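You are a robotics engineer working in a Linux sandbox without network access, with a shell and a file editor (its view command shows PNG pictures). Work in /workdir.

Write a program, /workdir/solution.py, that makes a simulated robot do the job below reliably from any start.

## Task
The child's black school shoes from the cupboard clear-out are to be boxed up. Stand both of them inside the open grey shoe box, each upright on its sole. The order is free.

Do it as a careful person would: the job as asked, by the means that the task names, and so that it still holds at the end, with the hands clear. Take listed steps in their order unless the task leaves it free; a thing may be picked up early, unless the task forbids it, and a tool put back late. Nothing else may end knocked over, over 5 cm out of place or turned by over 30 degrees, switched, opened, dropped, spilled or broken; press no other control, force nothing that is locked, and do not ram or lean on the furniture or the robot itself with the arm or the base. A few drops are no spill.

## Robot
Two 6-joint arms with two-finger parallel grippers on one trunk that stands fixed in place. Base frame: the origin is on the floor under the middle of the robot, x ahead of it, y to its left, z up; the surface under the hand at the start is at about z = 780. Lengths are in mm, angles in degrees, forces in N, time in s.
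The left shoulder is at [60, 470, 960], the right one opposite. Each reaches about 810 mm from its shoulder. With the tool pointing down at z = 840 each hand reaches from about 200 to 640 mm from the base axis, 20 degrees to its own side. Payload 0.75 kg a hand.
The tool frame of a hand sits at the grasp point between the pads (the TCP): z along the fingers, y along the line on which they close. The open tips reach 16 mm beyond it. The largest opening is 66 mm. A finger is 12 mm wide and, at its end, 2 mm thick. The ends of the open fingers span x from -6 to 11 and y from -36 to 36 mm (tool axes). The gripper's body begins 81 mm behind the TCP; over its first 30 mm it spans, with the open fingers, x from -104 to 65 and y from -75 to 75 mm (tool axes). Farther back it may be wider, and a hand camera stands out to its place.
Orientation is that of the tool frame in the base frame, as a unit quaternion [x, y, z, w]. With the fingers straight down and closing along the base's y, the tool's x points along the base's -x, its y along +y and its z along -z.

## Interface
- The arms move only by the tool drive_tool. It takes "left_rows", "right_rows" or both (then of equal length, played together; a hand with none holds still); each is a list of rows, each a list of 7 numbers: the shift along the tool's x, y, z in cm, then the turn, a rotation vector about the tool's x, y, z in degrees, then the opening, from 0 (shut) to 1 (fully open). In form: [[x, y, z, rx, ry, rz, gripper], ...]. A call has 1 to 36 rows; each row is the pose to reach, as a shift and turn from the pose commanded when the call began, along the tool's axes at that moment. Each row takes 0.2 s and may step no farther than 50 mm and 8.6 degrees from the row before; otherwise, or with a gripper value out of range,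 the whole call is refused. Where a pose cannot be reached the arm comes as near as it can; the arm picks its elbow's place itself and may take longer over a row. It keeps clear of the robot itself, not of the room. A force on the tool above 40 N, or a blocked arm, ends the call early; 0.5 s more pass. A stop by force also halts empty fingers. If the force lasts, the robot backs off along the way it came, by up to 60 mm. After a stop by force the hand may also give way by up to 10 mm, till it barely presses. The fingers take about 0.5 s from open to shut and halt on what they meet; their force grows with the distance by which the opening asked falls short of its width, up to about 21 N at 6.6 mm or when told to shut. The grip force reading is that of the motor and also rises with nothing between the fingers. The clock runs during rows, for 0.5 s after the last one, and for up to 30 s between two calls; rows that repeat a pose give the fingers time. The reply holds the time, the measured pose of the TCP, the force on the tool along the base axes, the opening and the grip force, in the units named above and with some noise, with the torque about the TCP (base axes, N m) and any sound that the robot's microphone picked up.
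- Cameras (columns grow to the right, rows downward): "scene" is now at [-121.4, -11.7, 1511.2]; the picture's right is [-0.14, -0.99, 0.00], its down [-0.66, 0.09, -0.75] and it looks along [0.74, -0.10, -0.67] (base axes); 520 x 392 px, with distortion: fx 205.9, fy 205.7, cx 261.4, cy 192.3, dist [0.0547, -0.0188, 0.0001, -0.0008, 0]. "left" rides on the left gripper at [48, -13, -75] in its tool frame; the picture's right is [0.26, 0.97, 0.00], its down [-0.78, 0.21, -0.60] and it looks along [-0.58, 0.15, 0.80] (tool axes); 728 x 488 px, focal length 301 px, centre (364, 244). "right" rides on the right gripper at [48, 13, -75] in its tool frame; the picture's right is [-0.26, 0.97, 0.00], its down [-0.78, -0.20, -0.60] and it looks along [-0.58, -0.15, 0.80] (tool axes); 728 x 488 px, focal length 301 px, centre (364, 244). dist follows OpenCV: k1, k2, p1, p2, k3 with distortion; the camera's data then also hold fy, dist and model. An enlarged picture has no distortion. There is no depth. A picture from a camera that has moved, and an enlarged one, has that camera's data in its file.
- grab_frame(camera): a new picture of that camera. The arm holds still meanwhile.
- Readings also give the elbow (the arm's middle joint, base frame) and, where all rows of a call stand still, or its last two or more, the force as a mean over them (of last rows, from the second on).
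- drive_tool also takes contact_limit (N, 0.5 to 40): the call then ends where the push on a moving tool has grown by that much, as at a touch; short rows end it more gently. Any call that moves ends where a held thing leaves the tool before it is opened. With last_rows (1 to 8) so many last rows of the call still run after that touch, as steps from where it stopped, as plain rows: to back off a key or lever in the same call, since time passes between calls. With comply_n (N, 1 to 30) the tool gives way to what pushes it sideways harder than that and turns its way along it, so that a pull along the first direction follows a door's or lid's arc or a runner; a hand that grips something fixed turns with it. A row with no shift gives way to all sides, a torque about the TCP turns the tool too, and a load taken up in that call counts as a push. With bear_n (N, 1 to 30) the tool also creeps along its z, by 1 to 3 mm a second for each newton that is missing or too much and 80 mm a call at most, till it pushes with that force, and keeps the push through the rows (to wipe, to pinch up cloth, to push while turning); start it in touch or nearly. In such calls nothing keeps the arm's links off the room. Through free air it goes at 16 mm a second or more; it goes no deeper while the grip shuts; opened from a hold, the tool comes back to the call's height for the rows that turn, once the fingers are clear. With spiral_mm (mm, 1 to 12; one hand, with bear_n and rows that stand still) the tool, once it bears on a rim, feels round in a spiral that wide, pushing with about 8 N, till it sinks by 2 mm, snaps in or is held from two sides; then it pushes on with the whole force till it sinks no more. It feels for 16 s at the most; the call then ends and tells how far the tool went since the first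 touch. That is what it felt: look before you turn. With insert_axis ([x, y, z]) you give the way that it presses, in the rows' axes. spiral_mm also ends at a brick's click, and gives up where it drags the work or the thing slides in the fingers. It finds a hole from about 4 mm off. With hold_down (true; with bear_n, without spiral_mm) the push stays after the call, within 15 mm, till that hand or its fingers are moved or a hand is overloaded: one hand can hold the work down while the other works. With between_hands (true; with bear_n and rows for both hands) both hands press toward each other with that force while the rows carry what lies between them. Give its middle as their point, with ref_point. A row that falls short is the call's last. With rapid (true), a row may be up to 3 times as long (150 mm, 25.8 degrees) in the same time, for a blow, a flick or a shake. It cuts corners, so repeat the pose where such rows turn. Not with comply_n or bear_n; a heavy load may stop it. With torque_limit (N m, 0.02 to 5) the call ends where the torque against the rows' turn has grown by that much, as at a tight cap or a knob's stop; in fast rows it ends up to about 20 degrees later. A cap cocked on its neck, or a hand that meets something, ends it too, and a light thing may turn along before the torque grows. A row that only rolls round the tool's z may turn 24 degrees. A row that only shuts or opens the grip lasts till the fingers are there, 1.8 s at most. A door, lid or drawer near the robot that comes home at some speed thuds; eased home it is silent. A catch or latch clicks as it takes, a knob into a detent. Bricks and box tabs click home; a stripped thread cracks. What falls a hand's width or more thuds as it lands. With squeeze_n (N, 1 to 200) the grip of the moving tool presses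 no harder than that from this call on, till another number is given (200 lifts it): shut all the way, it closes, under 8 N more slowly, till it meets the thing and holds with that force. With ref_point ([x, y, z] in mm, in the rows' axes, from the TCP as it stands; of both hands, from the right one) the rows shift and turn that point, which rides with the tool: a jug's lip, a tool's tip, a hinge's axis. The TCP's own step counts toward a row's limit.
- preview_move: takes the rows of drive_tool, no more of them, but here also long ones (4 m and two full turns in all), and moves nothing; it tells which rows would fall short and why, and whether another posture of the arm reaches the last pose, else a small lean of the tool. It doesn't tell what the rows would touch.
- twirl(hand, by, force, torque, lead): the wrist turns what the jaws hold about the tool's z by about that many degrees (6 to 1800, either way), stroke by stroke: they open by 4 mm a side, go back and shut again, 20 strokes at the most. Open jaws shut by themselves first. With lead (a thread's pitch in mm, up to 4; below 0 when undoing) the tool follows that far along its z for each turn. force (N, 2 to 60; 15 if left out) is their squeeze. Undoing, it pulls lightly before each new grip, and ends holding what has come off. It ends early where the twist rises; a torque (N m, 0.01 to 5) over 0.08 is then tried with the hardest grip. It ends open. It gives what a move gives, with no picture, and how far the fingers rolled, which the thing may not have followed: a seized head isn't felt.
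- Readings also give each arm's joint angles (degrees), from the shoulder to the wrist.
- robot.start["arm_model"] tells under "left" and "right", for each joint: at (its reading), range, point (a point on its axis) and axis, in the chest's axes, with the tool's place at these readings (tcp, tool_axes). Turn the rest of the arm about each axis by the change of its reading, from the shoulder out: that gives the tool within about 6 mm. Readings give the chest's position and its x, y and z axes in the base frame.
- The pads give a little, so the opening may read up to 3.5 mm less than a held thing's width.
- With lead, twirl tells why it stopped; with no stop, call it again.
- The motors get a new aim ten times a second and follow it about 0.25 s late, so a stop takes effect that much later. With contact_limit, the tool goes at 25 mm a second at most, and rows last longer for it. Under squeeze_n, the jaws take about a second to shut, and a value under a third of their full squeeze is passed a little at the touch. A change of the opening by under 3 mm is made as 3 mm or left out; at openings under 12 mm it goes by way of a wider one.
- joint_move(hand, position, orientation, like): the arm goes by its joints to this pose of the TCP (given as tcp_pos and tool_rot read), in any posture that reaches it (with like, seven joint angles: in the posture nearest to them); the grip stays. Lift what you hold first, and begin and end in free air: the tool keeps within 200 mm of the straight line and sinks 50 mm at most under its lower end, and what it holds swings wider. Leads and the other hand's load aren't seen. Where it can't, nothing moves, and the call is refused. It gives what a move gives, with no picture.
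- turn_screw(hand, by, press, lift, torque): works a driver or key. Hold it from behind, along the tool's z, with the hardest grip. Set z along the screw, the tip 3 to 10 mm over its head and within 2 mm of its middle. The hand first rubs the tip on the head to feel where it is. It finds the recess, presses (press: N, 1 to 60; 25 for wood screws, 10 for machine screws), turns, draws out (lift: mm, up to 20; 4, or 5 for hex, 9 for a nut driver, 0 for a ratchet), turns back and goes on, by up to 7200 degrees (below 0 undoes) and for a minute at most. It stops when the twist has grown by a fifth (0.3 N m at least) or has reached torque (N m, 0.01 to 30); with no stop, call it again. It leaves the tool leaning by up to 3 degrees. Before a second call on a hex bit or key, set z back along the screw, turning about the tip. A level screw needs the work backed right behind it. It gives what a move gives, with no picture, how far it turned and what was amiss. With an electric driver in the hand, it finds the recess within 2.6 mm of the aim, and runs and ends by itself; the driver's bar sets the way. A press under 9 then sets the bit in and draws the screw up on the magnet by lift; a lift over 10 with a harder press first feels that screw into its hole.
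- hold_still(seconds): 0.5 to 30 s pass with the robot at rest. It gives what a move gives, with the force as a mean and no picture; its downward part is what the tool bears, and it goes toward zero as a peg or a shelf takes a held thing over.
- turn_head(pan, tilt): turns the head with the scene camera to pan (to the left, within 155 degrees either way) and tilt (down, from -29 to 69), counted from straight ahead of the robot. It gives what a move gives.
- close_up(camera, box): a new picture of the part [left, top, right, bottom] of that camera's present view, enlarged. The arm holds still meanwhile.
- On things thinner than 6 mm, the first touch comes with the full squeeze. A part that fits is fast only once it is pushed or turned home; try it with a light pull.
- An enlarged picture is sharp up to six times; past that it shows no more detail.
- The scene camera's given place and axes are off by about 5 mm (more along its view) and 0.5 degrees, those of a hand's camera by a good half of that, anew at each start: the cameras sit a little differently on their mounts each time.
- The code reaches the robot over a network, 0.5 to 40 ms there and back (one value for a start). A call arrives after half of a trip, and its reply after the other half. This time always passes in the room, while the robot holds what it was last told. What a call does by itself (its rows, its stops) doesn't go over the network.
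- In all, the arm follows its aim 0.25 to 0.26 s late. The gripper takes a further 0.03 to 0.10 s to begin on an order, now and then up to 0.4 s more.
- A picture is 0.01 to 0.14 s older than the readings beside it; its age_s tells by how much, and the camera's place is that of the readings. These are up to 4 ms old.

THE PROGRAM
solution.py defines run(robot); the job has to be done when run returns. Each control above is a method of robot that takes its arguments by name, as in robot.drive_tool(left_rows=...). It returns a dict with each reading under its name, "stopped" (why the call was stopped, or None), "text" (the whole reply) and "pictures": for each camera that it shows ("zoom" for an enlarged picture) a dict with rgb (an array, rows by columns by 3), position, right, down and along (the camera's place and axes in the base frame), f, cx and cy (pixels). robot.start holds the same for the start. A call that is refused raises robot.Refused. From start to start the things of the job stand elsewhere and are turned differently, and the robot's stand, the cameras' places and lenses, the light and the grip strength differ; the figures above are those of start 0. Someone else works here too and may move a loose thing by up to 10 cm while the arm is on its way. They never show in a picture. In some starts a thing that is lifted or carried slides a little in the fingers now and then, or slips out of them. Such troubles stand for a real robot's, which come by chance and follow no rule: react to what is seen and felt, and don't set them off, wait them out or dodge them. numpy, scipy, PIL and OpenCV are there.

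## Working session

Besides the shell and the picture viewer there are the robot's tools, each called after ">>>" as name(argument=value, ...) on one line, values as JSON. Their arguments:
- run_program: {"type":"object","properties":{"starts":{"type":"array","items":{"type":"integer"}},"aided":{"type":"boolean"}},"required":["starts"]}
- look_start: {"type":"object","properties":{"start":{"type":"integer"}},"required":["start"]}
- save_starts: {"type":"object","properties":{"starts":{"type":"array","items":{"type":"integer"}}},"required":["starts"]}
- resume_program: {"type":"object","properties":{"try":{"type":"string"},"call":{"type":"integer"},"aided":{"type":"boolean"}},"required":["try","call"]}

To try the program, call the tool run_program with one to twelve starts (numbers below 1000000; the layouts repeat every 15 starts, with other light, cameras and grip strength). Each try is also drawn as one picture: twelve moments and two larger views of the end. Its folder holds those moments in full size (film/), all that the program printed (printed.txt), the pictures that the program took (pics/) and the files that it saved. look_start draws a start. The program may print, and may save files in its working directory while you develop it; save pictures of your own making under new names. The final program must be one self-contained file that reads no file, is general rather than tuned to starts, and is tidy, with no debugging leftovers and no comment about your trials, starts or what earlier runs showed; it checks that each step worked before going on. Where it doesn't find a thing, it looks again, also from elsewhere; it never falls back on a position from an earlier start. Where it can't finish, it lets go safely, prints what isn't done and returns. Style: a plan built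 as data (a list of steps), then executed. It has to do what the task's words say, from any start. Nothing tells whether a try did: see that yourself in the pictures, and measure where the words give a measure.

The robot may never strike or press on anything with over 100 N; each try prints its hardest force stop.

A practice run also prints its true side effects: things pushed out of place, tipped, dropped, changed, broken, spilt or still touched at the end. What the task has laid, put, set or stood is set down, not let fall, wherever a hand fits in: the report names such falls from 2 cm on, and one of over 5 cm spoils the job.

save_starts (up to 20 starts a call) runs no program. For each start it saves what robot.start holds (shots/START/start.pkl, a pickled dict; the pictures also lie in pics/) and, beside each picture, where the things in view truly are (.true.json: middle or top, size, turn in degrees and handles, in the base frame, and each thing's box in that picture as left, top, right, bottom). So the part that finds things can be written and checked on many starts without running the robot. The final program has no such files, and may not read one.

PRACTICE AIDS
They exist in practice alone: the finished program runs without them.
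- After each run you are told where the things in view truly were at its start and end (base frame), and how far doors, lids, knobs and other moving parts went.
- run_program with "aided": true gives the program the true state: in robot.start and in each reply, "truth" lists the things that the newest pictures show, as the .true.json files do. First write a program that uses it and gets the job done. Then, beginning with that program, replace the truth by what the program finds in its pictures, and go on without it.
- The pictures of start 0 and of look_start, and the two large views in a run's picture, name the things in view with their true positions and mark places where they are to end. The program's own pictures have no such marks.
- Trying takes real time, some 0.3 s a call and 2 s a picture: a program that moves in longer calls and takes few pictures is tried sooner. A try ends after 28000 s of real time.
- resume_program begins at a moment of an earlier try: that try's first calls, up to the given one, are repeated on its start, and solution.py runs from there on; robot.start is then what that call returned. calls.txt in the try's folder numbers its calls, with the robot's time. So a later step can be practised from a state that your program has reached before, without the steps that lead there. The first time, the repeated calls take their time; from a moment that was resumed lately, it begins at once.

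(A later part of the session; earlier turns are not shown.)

```bash
cd /workdir/dev; cat p1_geometry.py p2_vision.py
```

```text
"""Stand the two black school shoes upright in the open grey shoe box.

Lengths are in mm and angles in degrees; a pose is a 4 x 4 matrix in the base frame.
"""
from collections import namedtuple
from contextlib import suppress
from itertools import count, product

import cv2
import numpy as np
from scipy.interpolate import CubicSpline
from scipy.ndimage import gaussian_filter1d
from scipy.spatial import cKDTree
from scipy.spatial.transform import Rotation

# ---------------------------------------------------------------- shapes

BENCH_Z = 780.0
BOX_OUTER = np.array([155.5, 95.5])     # half length and half width
BOX_INNER = np.array([152.0, 92.0])
BOX_HEIGHT, BOX_FLOOR = 116.0, 4.0
RIM_Z = BENCH_Z + BOX_HEIGHT
FULL_OPENING = 66.0

# The right-foot shoe: x to the toe, z up from the sole. Each row is one place round the shoe:
# sole edge (x, y), side (x, y, z), shoulder (x, y, z), middle of the collar's roll (x, y, z).
SHOE_TABLE = np.array([
    [-103.0, -1.2, -100.6, -0.5, 30.1, -100.1, 0.5, 50.6, -94.2, -0.8, 67.2],
    [-93.7, 20.7, -89.9, 17.9, 30.1, -89.8, 15.0, 50.1, -87.8, 14.6, 66.5],
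    [-69.1, 30.3, -69.2, 27.9, 30.0, -68.8, 23.5, 49.9, -70.4, 23.3, 61.0],
    [-36.9, 30.2, -39.0, 27.1, 30.3, -41.1, 25.8, 50.1, -43.2, 24.4, 55.4],
    [-12.1, 31.3, -8.9, 27.0, 28.9, -13.1, 25.0, 49.7, -20.8, 23.1, 56.8],
    [17.9, 39.8, 18.6, 35.9, 29.4, 5.6, 25.7, 47.6, -13.6, 22.9, 59.2],
    [58.2, 43.3, 50.5, 38.8, 28.5, 26.4, 24.3, 49.5, -2.0, 17.7, 60.6],
    [91.6, 31.1, 85.2, 24.0, 32.5, 43.0, 14.3, 47.2, 4.5, 12.4, 60.0],
    [102.8, 1.8, 92.5, -1.3, 34.1, 52.3, -1.4, 46.5, 9.0, 3.3, 59.6],
    [86.8, -25.0, 80.5, -20.3, 29.8, 43.1, -14.2, 46.9, 8.2, -10.2, 59.8],
    [55.0, -40.1, 50.5, -36.4, 28.1, 27.3, -25.5, 49.1, 0.3, -21.9, 60.5],
    [20.6, -43.2, 18.5, -39.4, 30.6, 6.8, -29.5, 48.5, -10.5, -28.6, 59.9],
    [-10.4, -38.6, -9.6, -34.7, 28.8, -13.4, -31.8, 50.1, -18.3, -30.5, 57.6],
    [-38.1, -35.0, -38.8, -33.7, 30.5, -40.8, -28.6, 50.1, -42.7, -28.4, 55.2],
    [-69.8, -31.2, -69.2, -28.0, 29.8, -69.7, -24.8, 50.0, -72.5, -23.9, 61.5],
    [-92.5, -22.6, -89.5, -19.2, 30.1, -89.5, -18.9, 50.2, -88.1, -15.1, 66.5],
])
SOLE_HEIGHT, WELT_WIDTH, COLLAR_RADIUS, TOE_SPRING = 8.9, 6.8, 3.5, 7.5


def shoe_rings(points=96):
    """The right-foot shoe's surface as closed rings, from the sole to the collar's inner edge."""
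    rows = len(SHOE_TABLE)
    spline = CubicSpline(np.arange(rows + 1), np.vstack([SHOE_TABLE, SHOE_TABLE[:1]]), bc_type="periodic")
    places = np.arange(points) * rows / points
    value, slope = spline(places), spline(places, 1)
    up = np.array([0.0, 0.0, 1.0])

    def outward(column):
        return unit(np.c_[-slope[:, column + 1], slope[:, column], np.zeros(points)])

    sole = np.c_[value[:, :2], TOE_SPRING * np.clip((value[:, 0] - 41) / 63, 0, 1) ** 2]
    collar = value[:, 8:]
    upper = CubicSpline(range(4), [sole + SOLE_HEIGHT * up - WELT_WIDTH * outward(0), value[:, 2:5], value[:, 5:8],
                                   collar + COLLAR_RADIUS * (0.6 * outward(8) - 0.8 * up)], bc_type="natural")
    roll = [collar + COLLAR_RADIUS * (np.cos(a) * outward(8) + np.sin(a) * up) for a in np.linspace(0, np.pi, 5)]
    return np.array([sole, sole + SOLE_HEIGHT / 2 * up, sole + SOLE_HEIGHT * up, *upper(np.linspace(0, 3, 13)), *roll])


# ---------------------------------------------------------------- poses

def unit(v):
    return v / (np.linalg.norm(v, axis=-1, keepdims=True) + 1e-12)


def wrap(angle):
    return (angle + 180.0) % 360.0 - 180.0


def pose(position=(0, 0, 0), rotation=np.eye(3)):
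    result = np.eye(4)
    result[:3, :3], result[:3, 3] = rotation, position
    return result


def turn(x=0.0, y=0.0, z=0.0):
    return Rotation.from_rotvec([x, y, z], degrees=True).as_matrix()


def turn_of(rotation):
    return Rotation.from_matrix(rotation[:3, :3]).as_rotvec(degrees=True)


def standing(x, y, yaw, z=BENCH_Z):
    return pose((x, y, z), turn(z=yaw))


def shifted(where, x=0.0, y=0.0, z=0.0):
    return pose((x, y, z)) @ where


def place(where, points):
    return points @ where[:3, :3].T + where[:3, 3]


def yaw_of(where):
    return np.degrees(np.arctan2(where[1, 0] - where[0, 1], where[0, 0] + where[1, 1]))


def tilt_of(where):
    return np.degrees(np.arccos(np.clip(where[2, 2], -1, 1)))


def difference(a, b):
    """The shift, and the turn on the spot, that lead from pose b to pose a."""
    return pose(a[:3, 3] - b[:3, 3], a[:3, :3] @ b[:3, :3].T)


def adjusted(where, change):
    return pose(where[:3, 3] + change[:3, 3], change[:3, :3] @ where[:3, :3])


def within(a, b, distance, angle):
    change = difference(a, b)
    return np.linalg.norm(change[:3, 3]) <= distance and np.linalg.norm(turn_of(change)) <= angle


def outside_by(half, points):
    """How far points lie outside a centred rectangle; negative inside."""
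    return (abs(points[..., :2]) - half).max(-1)


class Frame:
    """An estimated pose, which may ride on another."""

    def __init__(self, own, parent=None):
        self.own, self.parent = own, parent

    @property
    def pose(self):
        return self.parent.pose @ self.own if self.parent else self.own

    def rides_on(self, frame):
        return self is frame or bool(self.parent and self.parent.rides_on(frame))

    def attach(self, parent):
        self.own, self.parent = (inverse(parent.pose) @ self.pose if parent else self.pose), parent


inverse = np.linalg.inv
POINT_DOWN = pose(rotation=np.diag([-1.0, 1.0, -1.0]))
SHOE_RINGS = {foot: shoe_rings() * [1, foot, 1] for foot in (1, -1)}     # 1: right foot, -1: left foot


# ---------------------------------------------------------------- the gripper

# Sections of a finger in tool axes: z, least x, greatest x, thickness behind the pad.
FINGER_SECTIONS = [(16, -6, 6, 2.5), (-36, -13, 22, 21), (-50, -15, 30, 27), (-81, -15, 30, 27)]
# Rail, camera, bracket and wrist as x, y and z ranges in tool axes.
HAND_BLOCKS = [((-24, 24), (-77, 77), (-111, -81)), ((24, 65), (-25, 25), (-95, -68)),
               ((-104, -24), (-28, 28), (-150, -81)), ((-35, 35), (-35, 35), (-240, -111))]

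GRIP_X, GRIP_HEIGHT = -45.0, 50.0                  # where a shoe's side wall is pinched
APPROACH_OPENING, RELEASE_OPENING = 33.0, 18.0


def finger_parts(opening):
    """Both fingers as convex pieces of eight corners each."""
    return np.array([[(x, side * (opening / 2 + y), z) for z, low, high, thick in pair
                      for x in (low, high) for y in (0, thick)]
                     for side in (1, -1) for pair in zip(FINGER_SECTIONS, FINGER_SECTIONS[1:])], float)


def hand_parts(opening):
    return np.concatenate([finger_parts(opening), [list(product(*block)) for block in HAND_BLOCKS]])


# ---------------------------------------------------------------- fitting shapes to pictures

WIDE_FIT = (22, 18, 14, 10, 7, 5, 3.5, 2.5)      # how far each round of a fit looks for an edge
NARROW_FIT = WIDE_FIT[3:]
CONVINCING, CERTAIN = 0.5, 0.8                   # agreement between a fitted shape and the pictures


def camera_pose(picture):
    return pose(picture["position"], np.c_[picture["right"], picture["down"], picture["along"]])


class View:
    """A picture whose camera rides on a frame."""

    def __init__(self, picture, carrier, carrier_as_read):
        self.frame = Frame(inverse(carrier_as_read) @ camera_pose(picture), carrier)
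        self.focal = np.array([picture["f"], picture.get("fy", picture["f"])])
        self.centre = np.array([picture["cx"], picture["cy"]])
        self.bend = picture.get("dist", (0, 0))
        self.size = np.array(picture["rgb"].shape[1::-1])
        colours = cv2.GaussianBlur(picture["rgb"].astype(np.float32), (0, 0), 0.7) + 8
        self.red = np.log(colours[..., 0])
        self.grey = np.log(colours.mean(2))
        self.blue = np.log(colours[..., 2]) - self.red
        self.free = np.ones_like(self.red)

    def local(self, points):
        camera = self.frame.pose
        return (points - camera[:3, 3]) @ camera[:3, :3]

    def project(self, points):
        local = self.local(points)
        flat = local[..., :2] / np.maximum(local[..., 2:], 3.0)
        r2 = np.minimum((flat ** 2).sum(-1, keepdims=True), 3.0)
        return self.centre + self.focal * flat * (1 + self.bend[0] * r2 + self.bend[1] * r2 ** 2)

    def cover(self, parts, margin):
        """Masks out convex pieces, given by their corners, and so many pixels round them."""
        for part in parts:
            hull = cv2.convexHull(np.clip(self.project(part), -9000, 9000).astype(np.int32))
            cv2.fillConvexPoly(self.free, hull, 0)
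            cv2.polylines(self.free, [hull], True, 0, int(2 * margin))

    def sample(self, channel, pixels):
        return cv2.remap(channel, pixels.astype(np.float32), None, cv2.INTER_LINEAR, borderMode=cv2.BORDER_REPLICATE)

    def shows(self, pixels):
        inside = ((pixels > 2) & (pixels < self.size - 3)).all(-1)
        return inside & (self.sample(self.free, np.atleast_3d(pixels.T).T).reshape(inside.shape) > 0.99)


# Points of a shape's edges, with the direction in the picture in which the channel should rise, and by how much.
Edges = namedtuple("Edges", "points normals channel step")


def outline(pixels):
    """Which points of a projected grid of rings lie on its outline, and the outward directions there."""
    low = pixels.min((0, 1))
    zoom = 300 / max(np.ptp(pixels, axis=(0, 1)).max(), 1)
    grid = (pixels - low) * zoom + 3
    lines = np.round(grid * 16).astype(np.int32)
    canvas = np.zeros((308, 308), np.uint8)
    cv2.polylines(canvas, list(lines), True, 1, shift=4)
    cv2.polylines(canvas, list(np.ascontiguousarray(lines.swapaxes(0, 1))), False, 1, shift=4)
    border = max(cv2.findContours(canvas, cv2.RETR_EXTERNAL, cv2.CHAIN_APPROX_NONE)[0], key=len)[:, 0].astype(float)
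    along = unit(gaussian_filter1d(border, 4, axis=0, order=1, mode="wrap"))[::4]
    outward = along[:, ::-1] * [-1, 1]
    grid, border = grid.reshape(-1, 2), border[::4]
    near = cKDTree(grid, balanced_tree=False, compact_nodes=False).query(border, 8)[1]
    offset = grid[near] - border[:, None]
    merit = (offset * outward[:, None]).sum(2) - 0.15 * abs((offset * along[:, None]).sum(2))
    chosen, first = np.unique(near[np.arange(len(border)), merit.argmax(1)], return_index=True)
    return chosen, outward[first]


class Shoe:
    def __init__(self, frame, foot):
        self.frame, self.foot = frame, foot

    def edges(self, view):
        """The dark outline, and the collar's inner edge round the darker opening."""
        where = self.frame.pose
        rings = place(where, SHOE_RINGS[self.foot])
        pixels = np.clip(view.project(rings), -150, view.size + 150)
        chosen, outward = outline(pixels)
        found = [Edges(rings.reshape(-1, 3)[chosen], outward, view.red, 0.5)]
        if unit(view.frame.pose[:3, 3] - rings[-1].mean(0)) @ where[:3, 2] > 0.35:
            crest = pixels[-3]
            outward = unit(np.roll(crest, -1, 0) - np.roll(crest, 1, 0))[:, ::-1] * [-1, 1]
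            outward *= np.sign(((crest - crest.mean(0)) * outward).sum())
            innermost = (pixels[-5:] * outward).sum(2).argmin(0) - 5
            found.append(Edges(rings[innermost, np.arange(len(crest))], outward, view.grey, 0.5))
        return found

    def hides(self, view, points):
        surface = place(self.frame.pose, SHOE_RINGS[self.foot][::2, ::3].reshape(-1, 3))
        near, far = view.local(surface), view.local(points)
        apart, nearest = cKDTree(unit(near)).query(unit(far))
        depth = np.linalg.norm(near[nearest], axis=1)
        return (apart * depth < 9) & (depth < np.linalg.norm(far, axis=1) + 15)


def rectangle(half, z=0.0):
    return np.array([(half[0] * x, half[1] * y, z) for x, y in ((1, 1), (-1, 1), (-1, -1), (1, -1))])


class Box:
    def __init__(self, frame):
        self.frame = frame

    def edges(self, view):
        """The rim's inner edge (brown to grey) and the outline (grey to brown)."""
        where = self.frame.pose
        eye = view.frame.pose[:3, 3]
        local_eye = place(inverse(where), eye)
        top, bottom = rectangle(BOX_OUTER, BOX_HEIGHT), rectangle(BOX_OUTER)
        inner = rectangle(BOX_INNER, BOX_HEIGHT)
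        faces = [(local_eye - top[i]) @ (bottom[i] + bottom[i - 1]) > 0 for i in range(4)]
        lines = [(inner[i - 1], inner[i], 1) for i in range(4)]
        for i in range(4):
            ring = bottom if faces[i] else top
            lines.append((ring[i - 1], ring[i], -1))
            if faces[i] != faces[(i + 1) % 4]:
                lines.append((top[i], bottom[i], -1))
        points, normals = [], []
        for start, end, sense in lines:
            line = place(where, np.linspace(start, end, int(np.linalg.norm(end - start) / 6))[1:-1])
            middle = place(where, np.array([0, 0, BOX_HEIGHT if sense > 0 else BOX_HEIGHT / 2]))
            across = np.cross(line[0] - eye, line[-1] - eye)
            across *= sense * np.sign(across @ (eye - middle))
            points.append(line)
            normals.append(np.tile(unit(across @ view.frame.pose[:3, :2]), (len(line), 1)))
        return [Edges(np.concatenate(points), np.concatenate(normals), view.blue, 0.12)]

    def hides(self, view, points):
        to_box = inverse(self.frame.pose)
        points, eye = place(to_box, points), place(to_box, view.frame.pose[:3, 3])
        hidden = np.zeros(len(points), bool)
        for axis, side in product((0, 1), (1, -1)):
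            share = (side * (BOX_INNER[axis] + 2) - points[:, axis]) / (eye[axis] - points[:, axis] + 1e-9)
            hit = points + share[:, None] * (eye - points)
            hidden |= ((share > 0) & (share < 1) & (hit[:, 2] < BOX_HEIGHT + 4)
                       & (abs(hit[:, 1 - axis]) < BOX_OUTER[1 - axis] + 4))
        return hidden


# Where edges were found: the shape's points, the directions in space along which they were sought,
# how far along these the edges lie, and how distinct they are (0 to 1).
Matches = namedtuple("Matches", "points directions offsets strengths")


def match_edges(view, shape, others, reach):
    blur = max(0.8, reach / 8)
    steps = np.linspace(-1, 1, 81) * (reach + 2.5 * blur)
    width = blur / (steps[1] - steps[0])
    found = [(np.zeros((0, 3)), np.zeros((0, 3)), np.zeros(0), np.zeros(0))]
    for points, normals, channel, step in shape.edges(view):
        pixels, local = view.project(points), view.local(points)
        keep = view.shows(pixels) & (local[:, 2] > 20)
        for other in others:
            if other is not shape:
                keep &= ~other.hides(view, points)
        if not keep.any():
            continue
        points, normals, pixels, local = points[keep], normals[keep], pixels[keep], local[keep]
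        probes = pixels[:, None] + steps[:, None] * (normals * view.focal / local[:, 2:])[:, None]
        rise = 2.5 * width * gaussian_filter1d(view.sample(channel, probes), width, order=1) / step
        rise *= view.shows(probes) & (abs(steps) <= reach)
        peak = np.clip((np.tanh(rise / 2) * (1 - 0.3 * (steps / reach) ** 2)).argmax(1), 1, len(steps) - 2)
        slant = -(normals * local[:, :2]).sum(1) / local[:, 2]
        directions = np.c_[normals, slant] @ view.frame.pose[:3, :3].T
        strengths = np.clip(1.25 * rise[np.arange(len(peak)), peak] - 0.25, 0, 1)
        found.append((points, directions, steps[peak], strengths))
    return Matches(*map(np.concatenate, zip(*found)))


def fit(views, shapes, spreads, reaches, others=()):
    """Moves frames till the shapes' edges lie on those in the pictures.

    spreads tells for each frame that may move how far off it may be, along and about its own axes.
    """
    beliefs = [frame.own for frame in spreads]
    firmness = np.maximum(np.concatenate(list(spreads.values())), 1e-3) ** -2.0
    change = np.zeros(len(firmness))
    for reach in reaches:
        slopes, offsets, strengths = [], [], []
        for view, shape in product(views, shapes):
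            found = match_edges(view, shape, [*shapes, *others], reach)
            columns = []
            for frame in spreads:
                sign = shape.frame.rides_on(frame) - view.frame.rides_on(frame)
                where = frame.pose
                moment = np.radians(np.cross(found.points - where[:3, 3], found.directions))
                columns += [sign * found.directions @ where[:3, :3], sign * moment @ where[:3, :3]]
            slopes.append(np.hstack(columns))
            offsets.append(found.offsets)
            strengths.append(found.strengths)
        slopes, strengths = np.vstack(slopes), np.concatenate(strengths)
        offsets = np.concatenate(offsets) + slopes @ change
        for tolerance in reach * np.array([0.6, 0.4, 0.3, 0.2, 0.15]):
            weights = strengths / (1 + ((offsets - slopes @ change) / tolerance) ** 2) / (0.6 * reach) ** 2
            change = np.linalg.solve((slopes.T * weights) @ slopes + np.diag(firmness), (slopes.T * weights) @ offsets)
        for frame, belief, part in zip(spreads, beliefs, change.reshape(-1, 6)):
            frame.own = belief @ pose(part[:3], turn(*part[3:]))


def agreement(views, shape, others=()):
    """The share of the shape's visible edges that the pictures bear out; low if hardly any are visible."""
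    found = [match_edges(view, shape, others, 3.0) for view in views]
    support = sum((f.strengths * np.exp(-0.5 * (f.offsets / 1.2) ** 2)).sum() for f in found)
    return support / max(sum(len(f.offsets) for f in found), 35)



def best_fit(views, shapes, spreads, guesses=(), reaches=WIDE_FIT, others=()):
    """Fits once from each guess at the first frame of spreads, and returns the first shape's best agreement.

    The frames keep that fit if it is convincing, and otherwise stay as they were.
    """
    def assume(poses):
        for frame, own in zip(spreads, poses):
            frame.own = own

    before = [frame.own for frame in spreads]
    best_score, best = 0.0, before
    for guess in guesses or before[:1]:
        assume([guess, *before[1:]])
        fit(views, shapes, spreads, reaches, others)
        score = agreement(views, shapes[0], [*shapes, *others])
        if score > best_score:
            best_score, best = score, [frame.own for frame in spreads]
        if score > CERTAIN:
            break
    assume(best if best_score >= CONVINCING else before)
    return best_score
```

```bash
cd /workdir/dev; cat p3_search.py p4_robot.py
```

```text
# ---------------------------------------------------------------- searching pictures

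CELL = 4.0
MAP = np.stack(np.meshgrid(np.arange(100, 760, CELL), np.arange(-760, 600, CELL), indexing="ij"), -1)

# How far off a pose may be: along its x, y and z, and about them.
SOUGHT = (40, 40, 0, 0, 0, 20)
KNOWN = (4, 4, 0, 0, 0, 2.5)
UNSTEADY = (6, 6, 5, 7, 4, 4)
FALLEN = (25, 25, 25, 20, 15, 15)
SCENE_CAMERA = (5, 5, 10, 0.5, 0.5, 0.5)
TOOL = (6, 6, 6, 2.5, 2.5, 2.5)
PINCH = (3, 2, 3, 5, 12, 3)

UPRIGHT_POSES = [pose(rotation=turn(z=yaw)) for yaw in (0, 20, -20)]
FALLEN_POSES = [pose((0, 30, 36), turn(x=95)), pose((0, -30, 36), turn(x=-95)), pose((0, 0, 63), turn(x=180))]


def from_above(view, channel, z):
    """A channel of the picture, laid on the map as if all that it shows were at one height; NaN where unseen."""
    pixels = view.project(np.dstack([MAP, np.full(MAP.shape[:2], z)]))
    return np.where(view.shows(pixels), view.sample(channel, pixels), np.nan)


def likely_places(image, half, inner, outer, yaw_step, apart):
    """Yields, best first, where and how turned a rectangle parts a low inner band of the map from a high outer one."""
    offsets = np.stack(np.meshgrid(*[np.arange(-50, 51) * CELL] * 2, indexing="ij"), -1)
    image = np.nan_to_num(image, nan=np.nanmean(image)).astype(np.float32)
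    yaws = np.arange(0, 180, yaw_step)
    scores = []
    for yaw in yaws:
        distance = outside_by(half, offsets @ turn(z=yaw)[:2, :2])
        low, high = ((distance > band[0]) & (distance <= band[1]) for band in (inner, outer))
        scores.append(cv2.filter2D(image, -1, high / high.sum() - low / low.sum()))
    best_yaw, score = yaws[np.argmax(scores, 0)], np.max(scores, 0)
    for _ in range(10):
        cell = np.unravel_index(score.argmax(), score.shape)
        yield standing(*MAP[cell], best_yaw[cell]), score[cell]
        score[np.linalg.norm(MAP - MAP[cell], axis=2) < apart] = -np.inf


def box_guesses(view):
    """The box is grey on the rim and outside, but brown within."""
    blueness = from_above(view, view.blue, RIM_Z)
    blueness = np.clip(blueness - np.nanpercentile(blueness, 20), 0, 0.4)
    return [guess for guess, _ in likely_places(blueness, BOX_INNER, (-16, -3), (-1, 6), 3, 25)]


def shoe_guesses(views):
    """A shoe is darker and less brown than the bench and the inside of the box."""
    maps = []
    for view in views:
        red, blue = (from_above(view, channel, BENCH_Z + 35) for channel in (view.red, view.blue))
        brown = blue < np.nanpercentile(blue, 40)
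        maps.append(np.clip((np.median(red[brown]) - red) / 0.7, 0, 1)
                    * np.clip((blue - np.median(blue[brown])) / 0.25, 0, 1))
    places = likely_places(-np.fmax.reduce(maps), np.array([103, 42]), (-99, -5), (25, 45), 10, 70)
    return [guess for guess, score in places if score > 0.2]


def identify_shoe(views, guess, feet, others):
    """The shoe that the pictures show near a guess, upright or fallen, or None."""
    views = [view for view in views if view.shows(view.project(guess[None, :3, 3]))[0]]
    best_score, best = CONVINCING, None
    for rests, spread in ((UPRIGHT_POSES, SOUGHT), (FALLEN_POSES, FALLEN)):
        for foot, way in product(feet, (0, 180)):
            shoe = Shoe(Frame(guess @ pose(rotation=turn(z=way))), foot)
            score = best_fit(views, [shoe], {shoe.frame: spread}, [shoe.frame.own @ r for r in rests], others=others)
            if score >= best_score:
                best_score, best = score, shoe
        if best_score > CERTAIN:
            break
    return best


def bare_bench(view):
    """Where the map has the colour of the bench."""
    red, blue = (from_above(view, channel, BENCH_Z) for channel in (view.red, view.blue))
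    middle = outside_by(np.array([130, 380]), MAP - (380, -50)) < 0
    return (abs(blue - np.nanmedian(blue[middle])) < 0.16) & (red > np.nanmedian(red[middle]) - 0.9)


# ---------------------------------------------------------------- the robot

ARM_REACH = 582.0                 # from shoulder to wrist
TOOL_LENGTH = 200.0               # from wrist to grasp point
ROLL_LIMIT = 162.0
TRAVEL_Z = 1010.0
BLOCKED_FORCE = 18.0
LEAST_HELD_WIDTH, GREATEST_HELD_WIDTH = 1.2, 11.0
PARKING = {"left": (230, 480, 1080), "right": (200, -620, 1080)}


class Setback(Exception):
    """A step did not have the result that it should."""


def at_height(where, z):
    return shifted(where, z=z - where[2, 3])


class Arm:
    """One arm. Its tool frame is where the tool is believed to be: the readings, corrected by what pictures showed."""

    def __init__(self, robot, hand):
        self.robot, self.hand = robot, hand
        self.shoulder = np.array([60.0, 470.0 if hand == "left" else -470.0, 960.0])
        self.as_read, self.tool = np.eye(4), Frame(np.eye(4))
        self.take_readings(robot.start)
        self.aim, self.opening = self.as_read, FULL_OPENING
        self.mount = inverse(self.as_read) @ camera_pose(robot.start["pictures"][hand])

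    def take_readings(self, reply):
        self.width, self.force = reply[f"{self.hand}_grip_width"], reply[f"{self.hand}_wrist_force"]
        self.elbow = np.array(reply[f"{self.hand}_elbow"])
        self.follow(pose(reply[f"{self.hand}_tcp_pos"], Rotation.from_quat(reply[f"{self.hand}_tool_rot"]).as_matrix()))

    def follow(self, as_read):
        self.tool.own = adjusted(as_read, difference(self.tool.own, self.as_read))
        self.as_read = as_read

    def bearing(self, tool):
        x, y = tool[:2, 3] - self.shoulder[:2]
        return np.degrees(np.arctan2(y, x))

    def roll(self, tool):
        return wrap(yaw_of(tool @ POINT_DOWN) - self.bearing(tool))

    def between(self, start, end, share):
        """A pose on the way from start to end, turning the way round that the wrist allows."""
        def coordinates(tool):
            yaw = self.bearing(tool) + self.roll(tool)
            return np.r_[tool[:3, 3], turn_of((tool @ POINT_DOWN)[:3, :3] @ turn(z=-yaw)), yaw]

        mixed = (1 - share) * coordinates(start) + share * coordinates(end)
        return pose(mixed[:3], turn(*mixed[3:6]) @ turn(z=mixed[6])) @ POINT_DOWN

    def overreach(self, tool):
        return np.linalg.norm(tool[:3, 3] - TOOL_LENGTH * tool[:3, 2] - self.shoulder) - ARM_REACH

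    def within_reach(self, tool):
        """The pose, leaning toward the shoulder as far as it must, about the sole of a held shoe."""
        pivot = tool[:3, 3] + GRIP_HEIGHT * tool[:3, 2]
        axis = unit(np.cross((0, 0, 1), self.shoulder - pivot))
        for _ in range(6):
            lean = np.degrees(max(self.overreach(tool), 0) / (TOOL_LENGTH + GRIP_HEIGHT))
            tool = pose(pivot, turn(*(lean * axis))) @ pose(-pivot) @ tool
        return tool

    def rows_between(self, start, end, step):
        for rows in count(int(np.linalg.norm(end[:3, 3] - start[:3, 3]) / step) + 1):
            path = [start] + [self.within_reach(self.between(start, end, (row + 1) / rows)) for row in range(rows)]
            if all(within(a, b, 48, 8.2) for a, b in zip(path, path[1:])) or rows > 90:
                return path[1:]

    def move(self, *targets, opening=None, exactly=False, step=40, **limits):
        """Moves the tool through the targets, and returns why it was stopped, or None.

        exactly makes up for the present lag of the soft joints, which lasts while a move goes on the same way.
        """
        self.opening = self.opening if opening is None else opening
        correction = difference(self.aim if exactly else self.as_read, self.tool.pose)
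        path = [self.aim]
        for target in targets:
            path += self.rows_between(path[-1], self.within_reach(adjusted(target, correction)), step)
        for first in range(0, len(path) - 1, 21):
            stopped = self.drive(path[first:first + 22], **limits)
            if stopped:
                return stopped
        return None

    def drive(self, path, **limits):
        rows = [[*(row[:3, 3] / 10), *turn_of(row), self.opening / FULL_OPENING] for row in inverse(path[0]) @ path[1:]]
        reply = self.robot.drive_tool(**{f"{self.hand}_rows": rows}, **limits)
        self.take_readings(reply)
        stopped = reply["stopped"]
        if not stopped:
            self.aim = path[-1]
        elif "measured" in stopped:
            self.aim = self.as_read
        else:
            passed = [self.between(a, b, share) for a, b in zip(path, path[1:]) for share in np.linspace(0, 1, 9)]
            self.aim = min(passed, key=lambda tool: np.linalg.norm(tool[:3, 3] - self.as_read[:3, 3]))
        if not within(self.aim, self.as_read, 35, 10):
            self.aim = self.as_read
            return stopped or "the arm fell short"
        return stopped

    def set_fingers(self, opening):
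        self.opening = opening
        self.drive([self.aim] * 4)

    def descend(self, target, height):
        """Comes down to that height over the target in short stages, each of which corrects what the last one left."""
        bottom = target[2, 3] + height
        for _ in range(20):
            level = self.tool.pose[2, 3]
            if level < bottom + 2.5:
                return
            self.move(at_height(target, max(level - 18, bottom)), exactly=True, step=7)
            if self.force[2] > BLOCKED_FORCE or self.opening == 0 and self.width < LEAST_HELD_WIDTH:
                break
        raise Setback("the way down was not free" if self.width > LEAST_HELD_WIDTH else "the shoe slipped out")

    def touch_down(self, target):
        """Goes straight down till the load rests, at about the target's height, and stops pressing."""
        for limit in (8, 35):
            if self.tool.pose[2, 3] > target[2, 3] + 5:
                self.move(at_height(self.tool.pose, target[2, 3] - 10), exactly=True, step=4, contact_limit=limit)
        self.move(self.tool.pose)

    def travel(self, target, opening=None):
        """Goes up, over whatever stands on the bench, and down to the target."""
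        here = self.tool.pose
        over = [at_height(tool, max(tool[2, 3], TRAVEL_Z)) for tool in (here, target)]
        return self.move(*over, target, opening=opening)

    def park(self):
        parked = pose(PARKING[self.hand]) @ POINT_DOWN
        return None if within(self.tool.pose, parked, 30, 15) else self.travel(parked)

    def view(self):
        picture = self.robot.grab_frame(camera=self.hand)["pictures"][self.hand]
        self.follow(camera_pose(picture) @ inverse(self.mount))
        view = View(picture, self.tool, self.as_read)
        view.cover(place(self.tool.pose, finger_parts(self.width)), 7)
        return view

    def parts(self):
        """The hand and the arm's links as convex pieces."""
        cube = np.array(list(product((-40, 40), repeat=3)))
        joints = [place(self.tool.pose, np.array([0, 0, -TOOL_LENGTH])), self.elbow, self.shoulder]
        return [*place(self.tool.pose, hand_parts(self.width)),
                *(np.vstack([a + cube, b + cube]) for a, b in zip(joints, joints[1:]))]


class SceneCamera:
    def __init__(self, robot, arms):
        self.robot, self.arms = robot, arms
        robot.turn_head(pan=-5, tilt=48)
        picture = robot.grab_frame(camera="scene")["pictures"]["scene"]
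        self.as_read = camera_pose(picture)
        self.frame = Frame(self.as_read)
        self.whole = View(picture, self.frame, self.as_read)

    def view(self, points, margin=0):
        """An enlarged picture that takes in the points, with the arms masked out."""
        pixels = self.whole.project(points)
        size = self.whole.size * np.clip(((np.ptp(pixels, axis=0) + 2 * margin) / self.whole.size).max(), 1 / 6, 0.9)
        corner = np.clip((pixels.min(0) + pixels.max(0) - size) / 2, 0, self.whole.size - size)
        reply = self.robot.close_up(camera="scene", box=[int(value) for value in (*corner, *(corner + size))])
        view = View(reply["pictures"]["zoom"], self.frame, self.as_read)
        for arm in self.arms:
            view.cover(arm.parts(), 6)
        return view
```

```bash
cd /workdir/dev; cat p5_plan.py
```

```text
# ---------------------------------------------------------------- planning

Step = namedtuple("Step", "action arm shoe target")

# Good places for the right and the left shoe in the box (x, y, yaw), and the room that they leave all round.
PACKINGS = [((34.9, 39.6, -6.8), (-36.5, -36.6, 171.4), 14.1),
            ((39.5, -40.8, 7.7), (-41.2, 27.2, 16.3), 10.8),
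            ((39.8, 44.6, -6.8), (-39.8, -40.4, 1.2), 9.2)]
RELAY_EFFORT = 25.0


def packings():
    """Each packing, also mirrored and turned end for end: the places by foot, in the box's axes, and the room."""
    for (*pair, room), mirror, way in product(PACKINGS, (1, -1), (0, 180)):
        yield {foot * mirror: pose(rotation=turn(z=way)) @ standing(x, y * mirror, yaw * mirror, BOX_FLOOR)
               for foot, (x, y, yaw) in zip((1, -1), pair)}, room


def sole_of(shoe, where=None):
    return place(shoe.frame.pose if where is None else where, SHOE_RINGS[shoe.foot][0])


def is_boxed(shoe, box):
    in_box = inverse(box.frame.pose) @ shoe.frame.pose
    return (outside_by(BOX_INNER, sole_of(shoe, in_box)).max() < 8 and tilt_of(in_box) < 8
            and in_box[2, 3] < BOX_FLOOR + 8)


def roomiest(sole, start, neighbour):
    """The place near start, in the box's axes, that keeps a sole farthest from the walls and a neighbour's sole."""
    shifts = np.array([(x, y, 0) for x in range(-12, 13, 3) for y in range(-8, 9)], float)
    beside = cKDTree(neighbour[:, :2])
    options = []
    for yaw in np.arange(-6, 6.1, 1.5):
        turned = start @ pose(rotation=turn(z=yaw))
        points = place(turned, sole)[::2] + shifts[:, None]
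        room = np.minimum(-outside_by(BOX_INNER, points), beside.query(points[..., :2])[0]).min(1)
        best = (room - 0.03 * np.linalg.norm(shifts, axis=1)).argmax()
        options.append((shifted(turned, *shifts[best]), room[best]))
    return max(options, key=lambda option: option[1])


def grips(foot):
    """Tool poses, in the shoe's axes, that pinch either side wall of its opening, with the camera on either side."""
    return [pose((GRIP_X, foot * y, GRIP_HEIGHT), turn(z=camera + foot * yaw)) @ POINT_DOWN
            for y, yaw in ((23.5, -2), (-26.5, -3)) for camera in (0, 180)]


def effort(arm, shoe, where, grip, box):
    """How hard it is for an arm to hold a shoe in that place by that grip; infinite if it can't."""
    tool = where @ grip
    if abs(arm.roll(tool)) > ROLL_LIMIT or arm.overreach(tool) > 24:
        return np.inf
    corners = place(tool, hand_parts(RELEASE_OPENING)).reshape(-1, 3)
    to_box = inverse(box.frame.pose)
    if outside_by(BOX_INNER, place(to_box, tool[:3, 3])) < 0:
        from_wall = -outside_by(BOX_INNER, place(to_box, corners))
    else:
        from_wall = outside_by(BOX_OUTER, place(to_box, corners))
    on_rim = max(np.minimum(10 - from_wall, RIM_Z + 12 - corners[:, 2]).max(), 0)
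    toward_back = corners[corners[:, 2] < TRAVEL_Z - 45, 0].max() - clear_up_to(box, sole_of(shoe, where))
    stretch = arm.overreach(at_height(tool, TRAVEL_Z))
    return on_rim ** 2 / 10 + max(toward_back, 0) / 8 + (max(stretch, 0) / 19) ** 2 if on_rim < 16 else np.inf


def clear_up_to(box, sole):
    """How far back the bench is known to be clear of tall things."""
    return max(sole[:, 0].max(), place(box.frame.pose, rectangle(BOX_OUTER))[:, 0].max())


def transfer(arms, shoe, start, goal, box, failures):
    """The effort and the steps of the easiest way for one arm to move a shoe from start to the frame goal."""
    best = np.inf, []
    for arm, grip in product(arms, grips(shoe.foot)):
        total = effort(arm, shoe, start, grip, box) + effort(arm, shoe, goal.pose, grip, box)
        total += abs(arm.roll(start @ grip) - arm.roll(goal.pose @ grip)) / 70
        total += 3 * sum(step.arm is arm and step.shoe.foot == shoe.foot and np.allclose(step.target, grip)
                         for step in failures)
        if total < best[0]:
            best = total, [Step("reach", arm, shoe, grip), Step("pinch", arm, shoe, grip),
                           Step("lift", arm, shoe, None), Step("carry", arm, shoe, goal),
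                           Step("lower", arm, shoe, goal), Step("release", arm, shoe, goal),
                           Step("park", arm, None, None)]
    return best


def is_free(shoe, where, scene, margin=20):
    """Whether a shoe could stand there on the bench, clear of the box and the other shoe."""
    sole = sole_of(shoe, where)
    others = [sole_of(other)[:, :2] for other in scene.shoes if other is not shoe]
    return (outside_by(BOX_OUTER, place(inverse(scene.box.frame.pose), sole)).min() > margin
            and all(cKDTree(other).query(sole[:, :2])[0].min() > margin for other in others))


def free_places(shoe, scene):
    """Places on the bare bench, round the box, where a shoe can stand."""
    inland = cv2.erode(scene.bench.astype(np.uint8), np.ones((7, 7), np.uint8))
    box = scene.box.frame.pose
    back = clear_up_to(scene.box, sole_of(shoe))
    for x, y, yaw in product(range(240, 520, 25), range(-360, 361, 20), range(0, 360, 30)):
        where = standing(x, box[1, 3] + y, yaw_of(box) + yaw)
        sole = sole_of(shoe, where)
        cells = np.clip((sole[:, :2] - MAP[0, 0]) / CELL, 0, np.array(inland.shape) - 1).astype(int)
        if inland[tuple(cells.T)].mean() > 0.97 and sole[:, 0].max() < back and is_free(shoe, where, scene):
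            yield where


def make_plan(scene, arms, failures):
    """The steps that put every shoe that stands upright outside the box into it."""
    box = scene.box
    boxed = [shoe for shoe in scene.shoes if is_boxed(shoe, box)]
    waiting = [shoe for shoe in scene.shoes if shoe not in boxed and tilt_of(shoe.frame.pose) < 25]
    spots = {}

    def easiest_way(shoe, goal):
        direct = transfer(arms, shoe, shoe.frame.pose, goal, box, failures)
        if direct[0] < RELAY_EFFORT or not any(effort(arm, shoe, goal.pose, grip, box) < RELAY_EFFORT
                                               for arm in arms for grip in grips(shoe.foot)):
            return direct
        if shoe not in spots:
            there = [(spot, transfer(arms, shoe, shoe.frame.pose, Frame(spot), box, failures))
                     for spot in free_places(shoe, scene)]
            spots[shoe] = [(spot, way) for spot, way in there if way[1]]
        ways = [direct]
        for spot, (first_effort, first_steps) in spots[shoe]:
            second_effort, second_steps = transfer(arms, shoe, spot, goal, box, failures)
            ways.append((RELAY_EFFORT + first_effort + second_effort, first_steps + second_steps))
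        return min(ways, key=lambda way: way[0])

    plans = []
    for places, room in packings():
        if boxed and waiting:
            neighbour = place(inverse(box.frame.pose), sole_of(boxed[0]))
            foot = waiting[0].foot
            places[foot], room = roomiest(SHOE_RINGS[foot][0], places[foot], neighbour)
        if room > 3:
            ways = sorted((easiest_way(shoe, Frame(places[shoe.foot], box.frame)) for shoe in waiting),
                          key=lambda way: -way[0])
            plans.append((sum(way[0] for way in ways) + 150 / room, [step for way in ways for step in way[1]]))
    total, steps = min(plans, key=lambda plan: plan[0], default=(np.inf, []))
    return steps if total < np.inf else []
```

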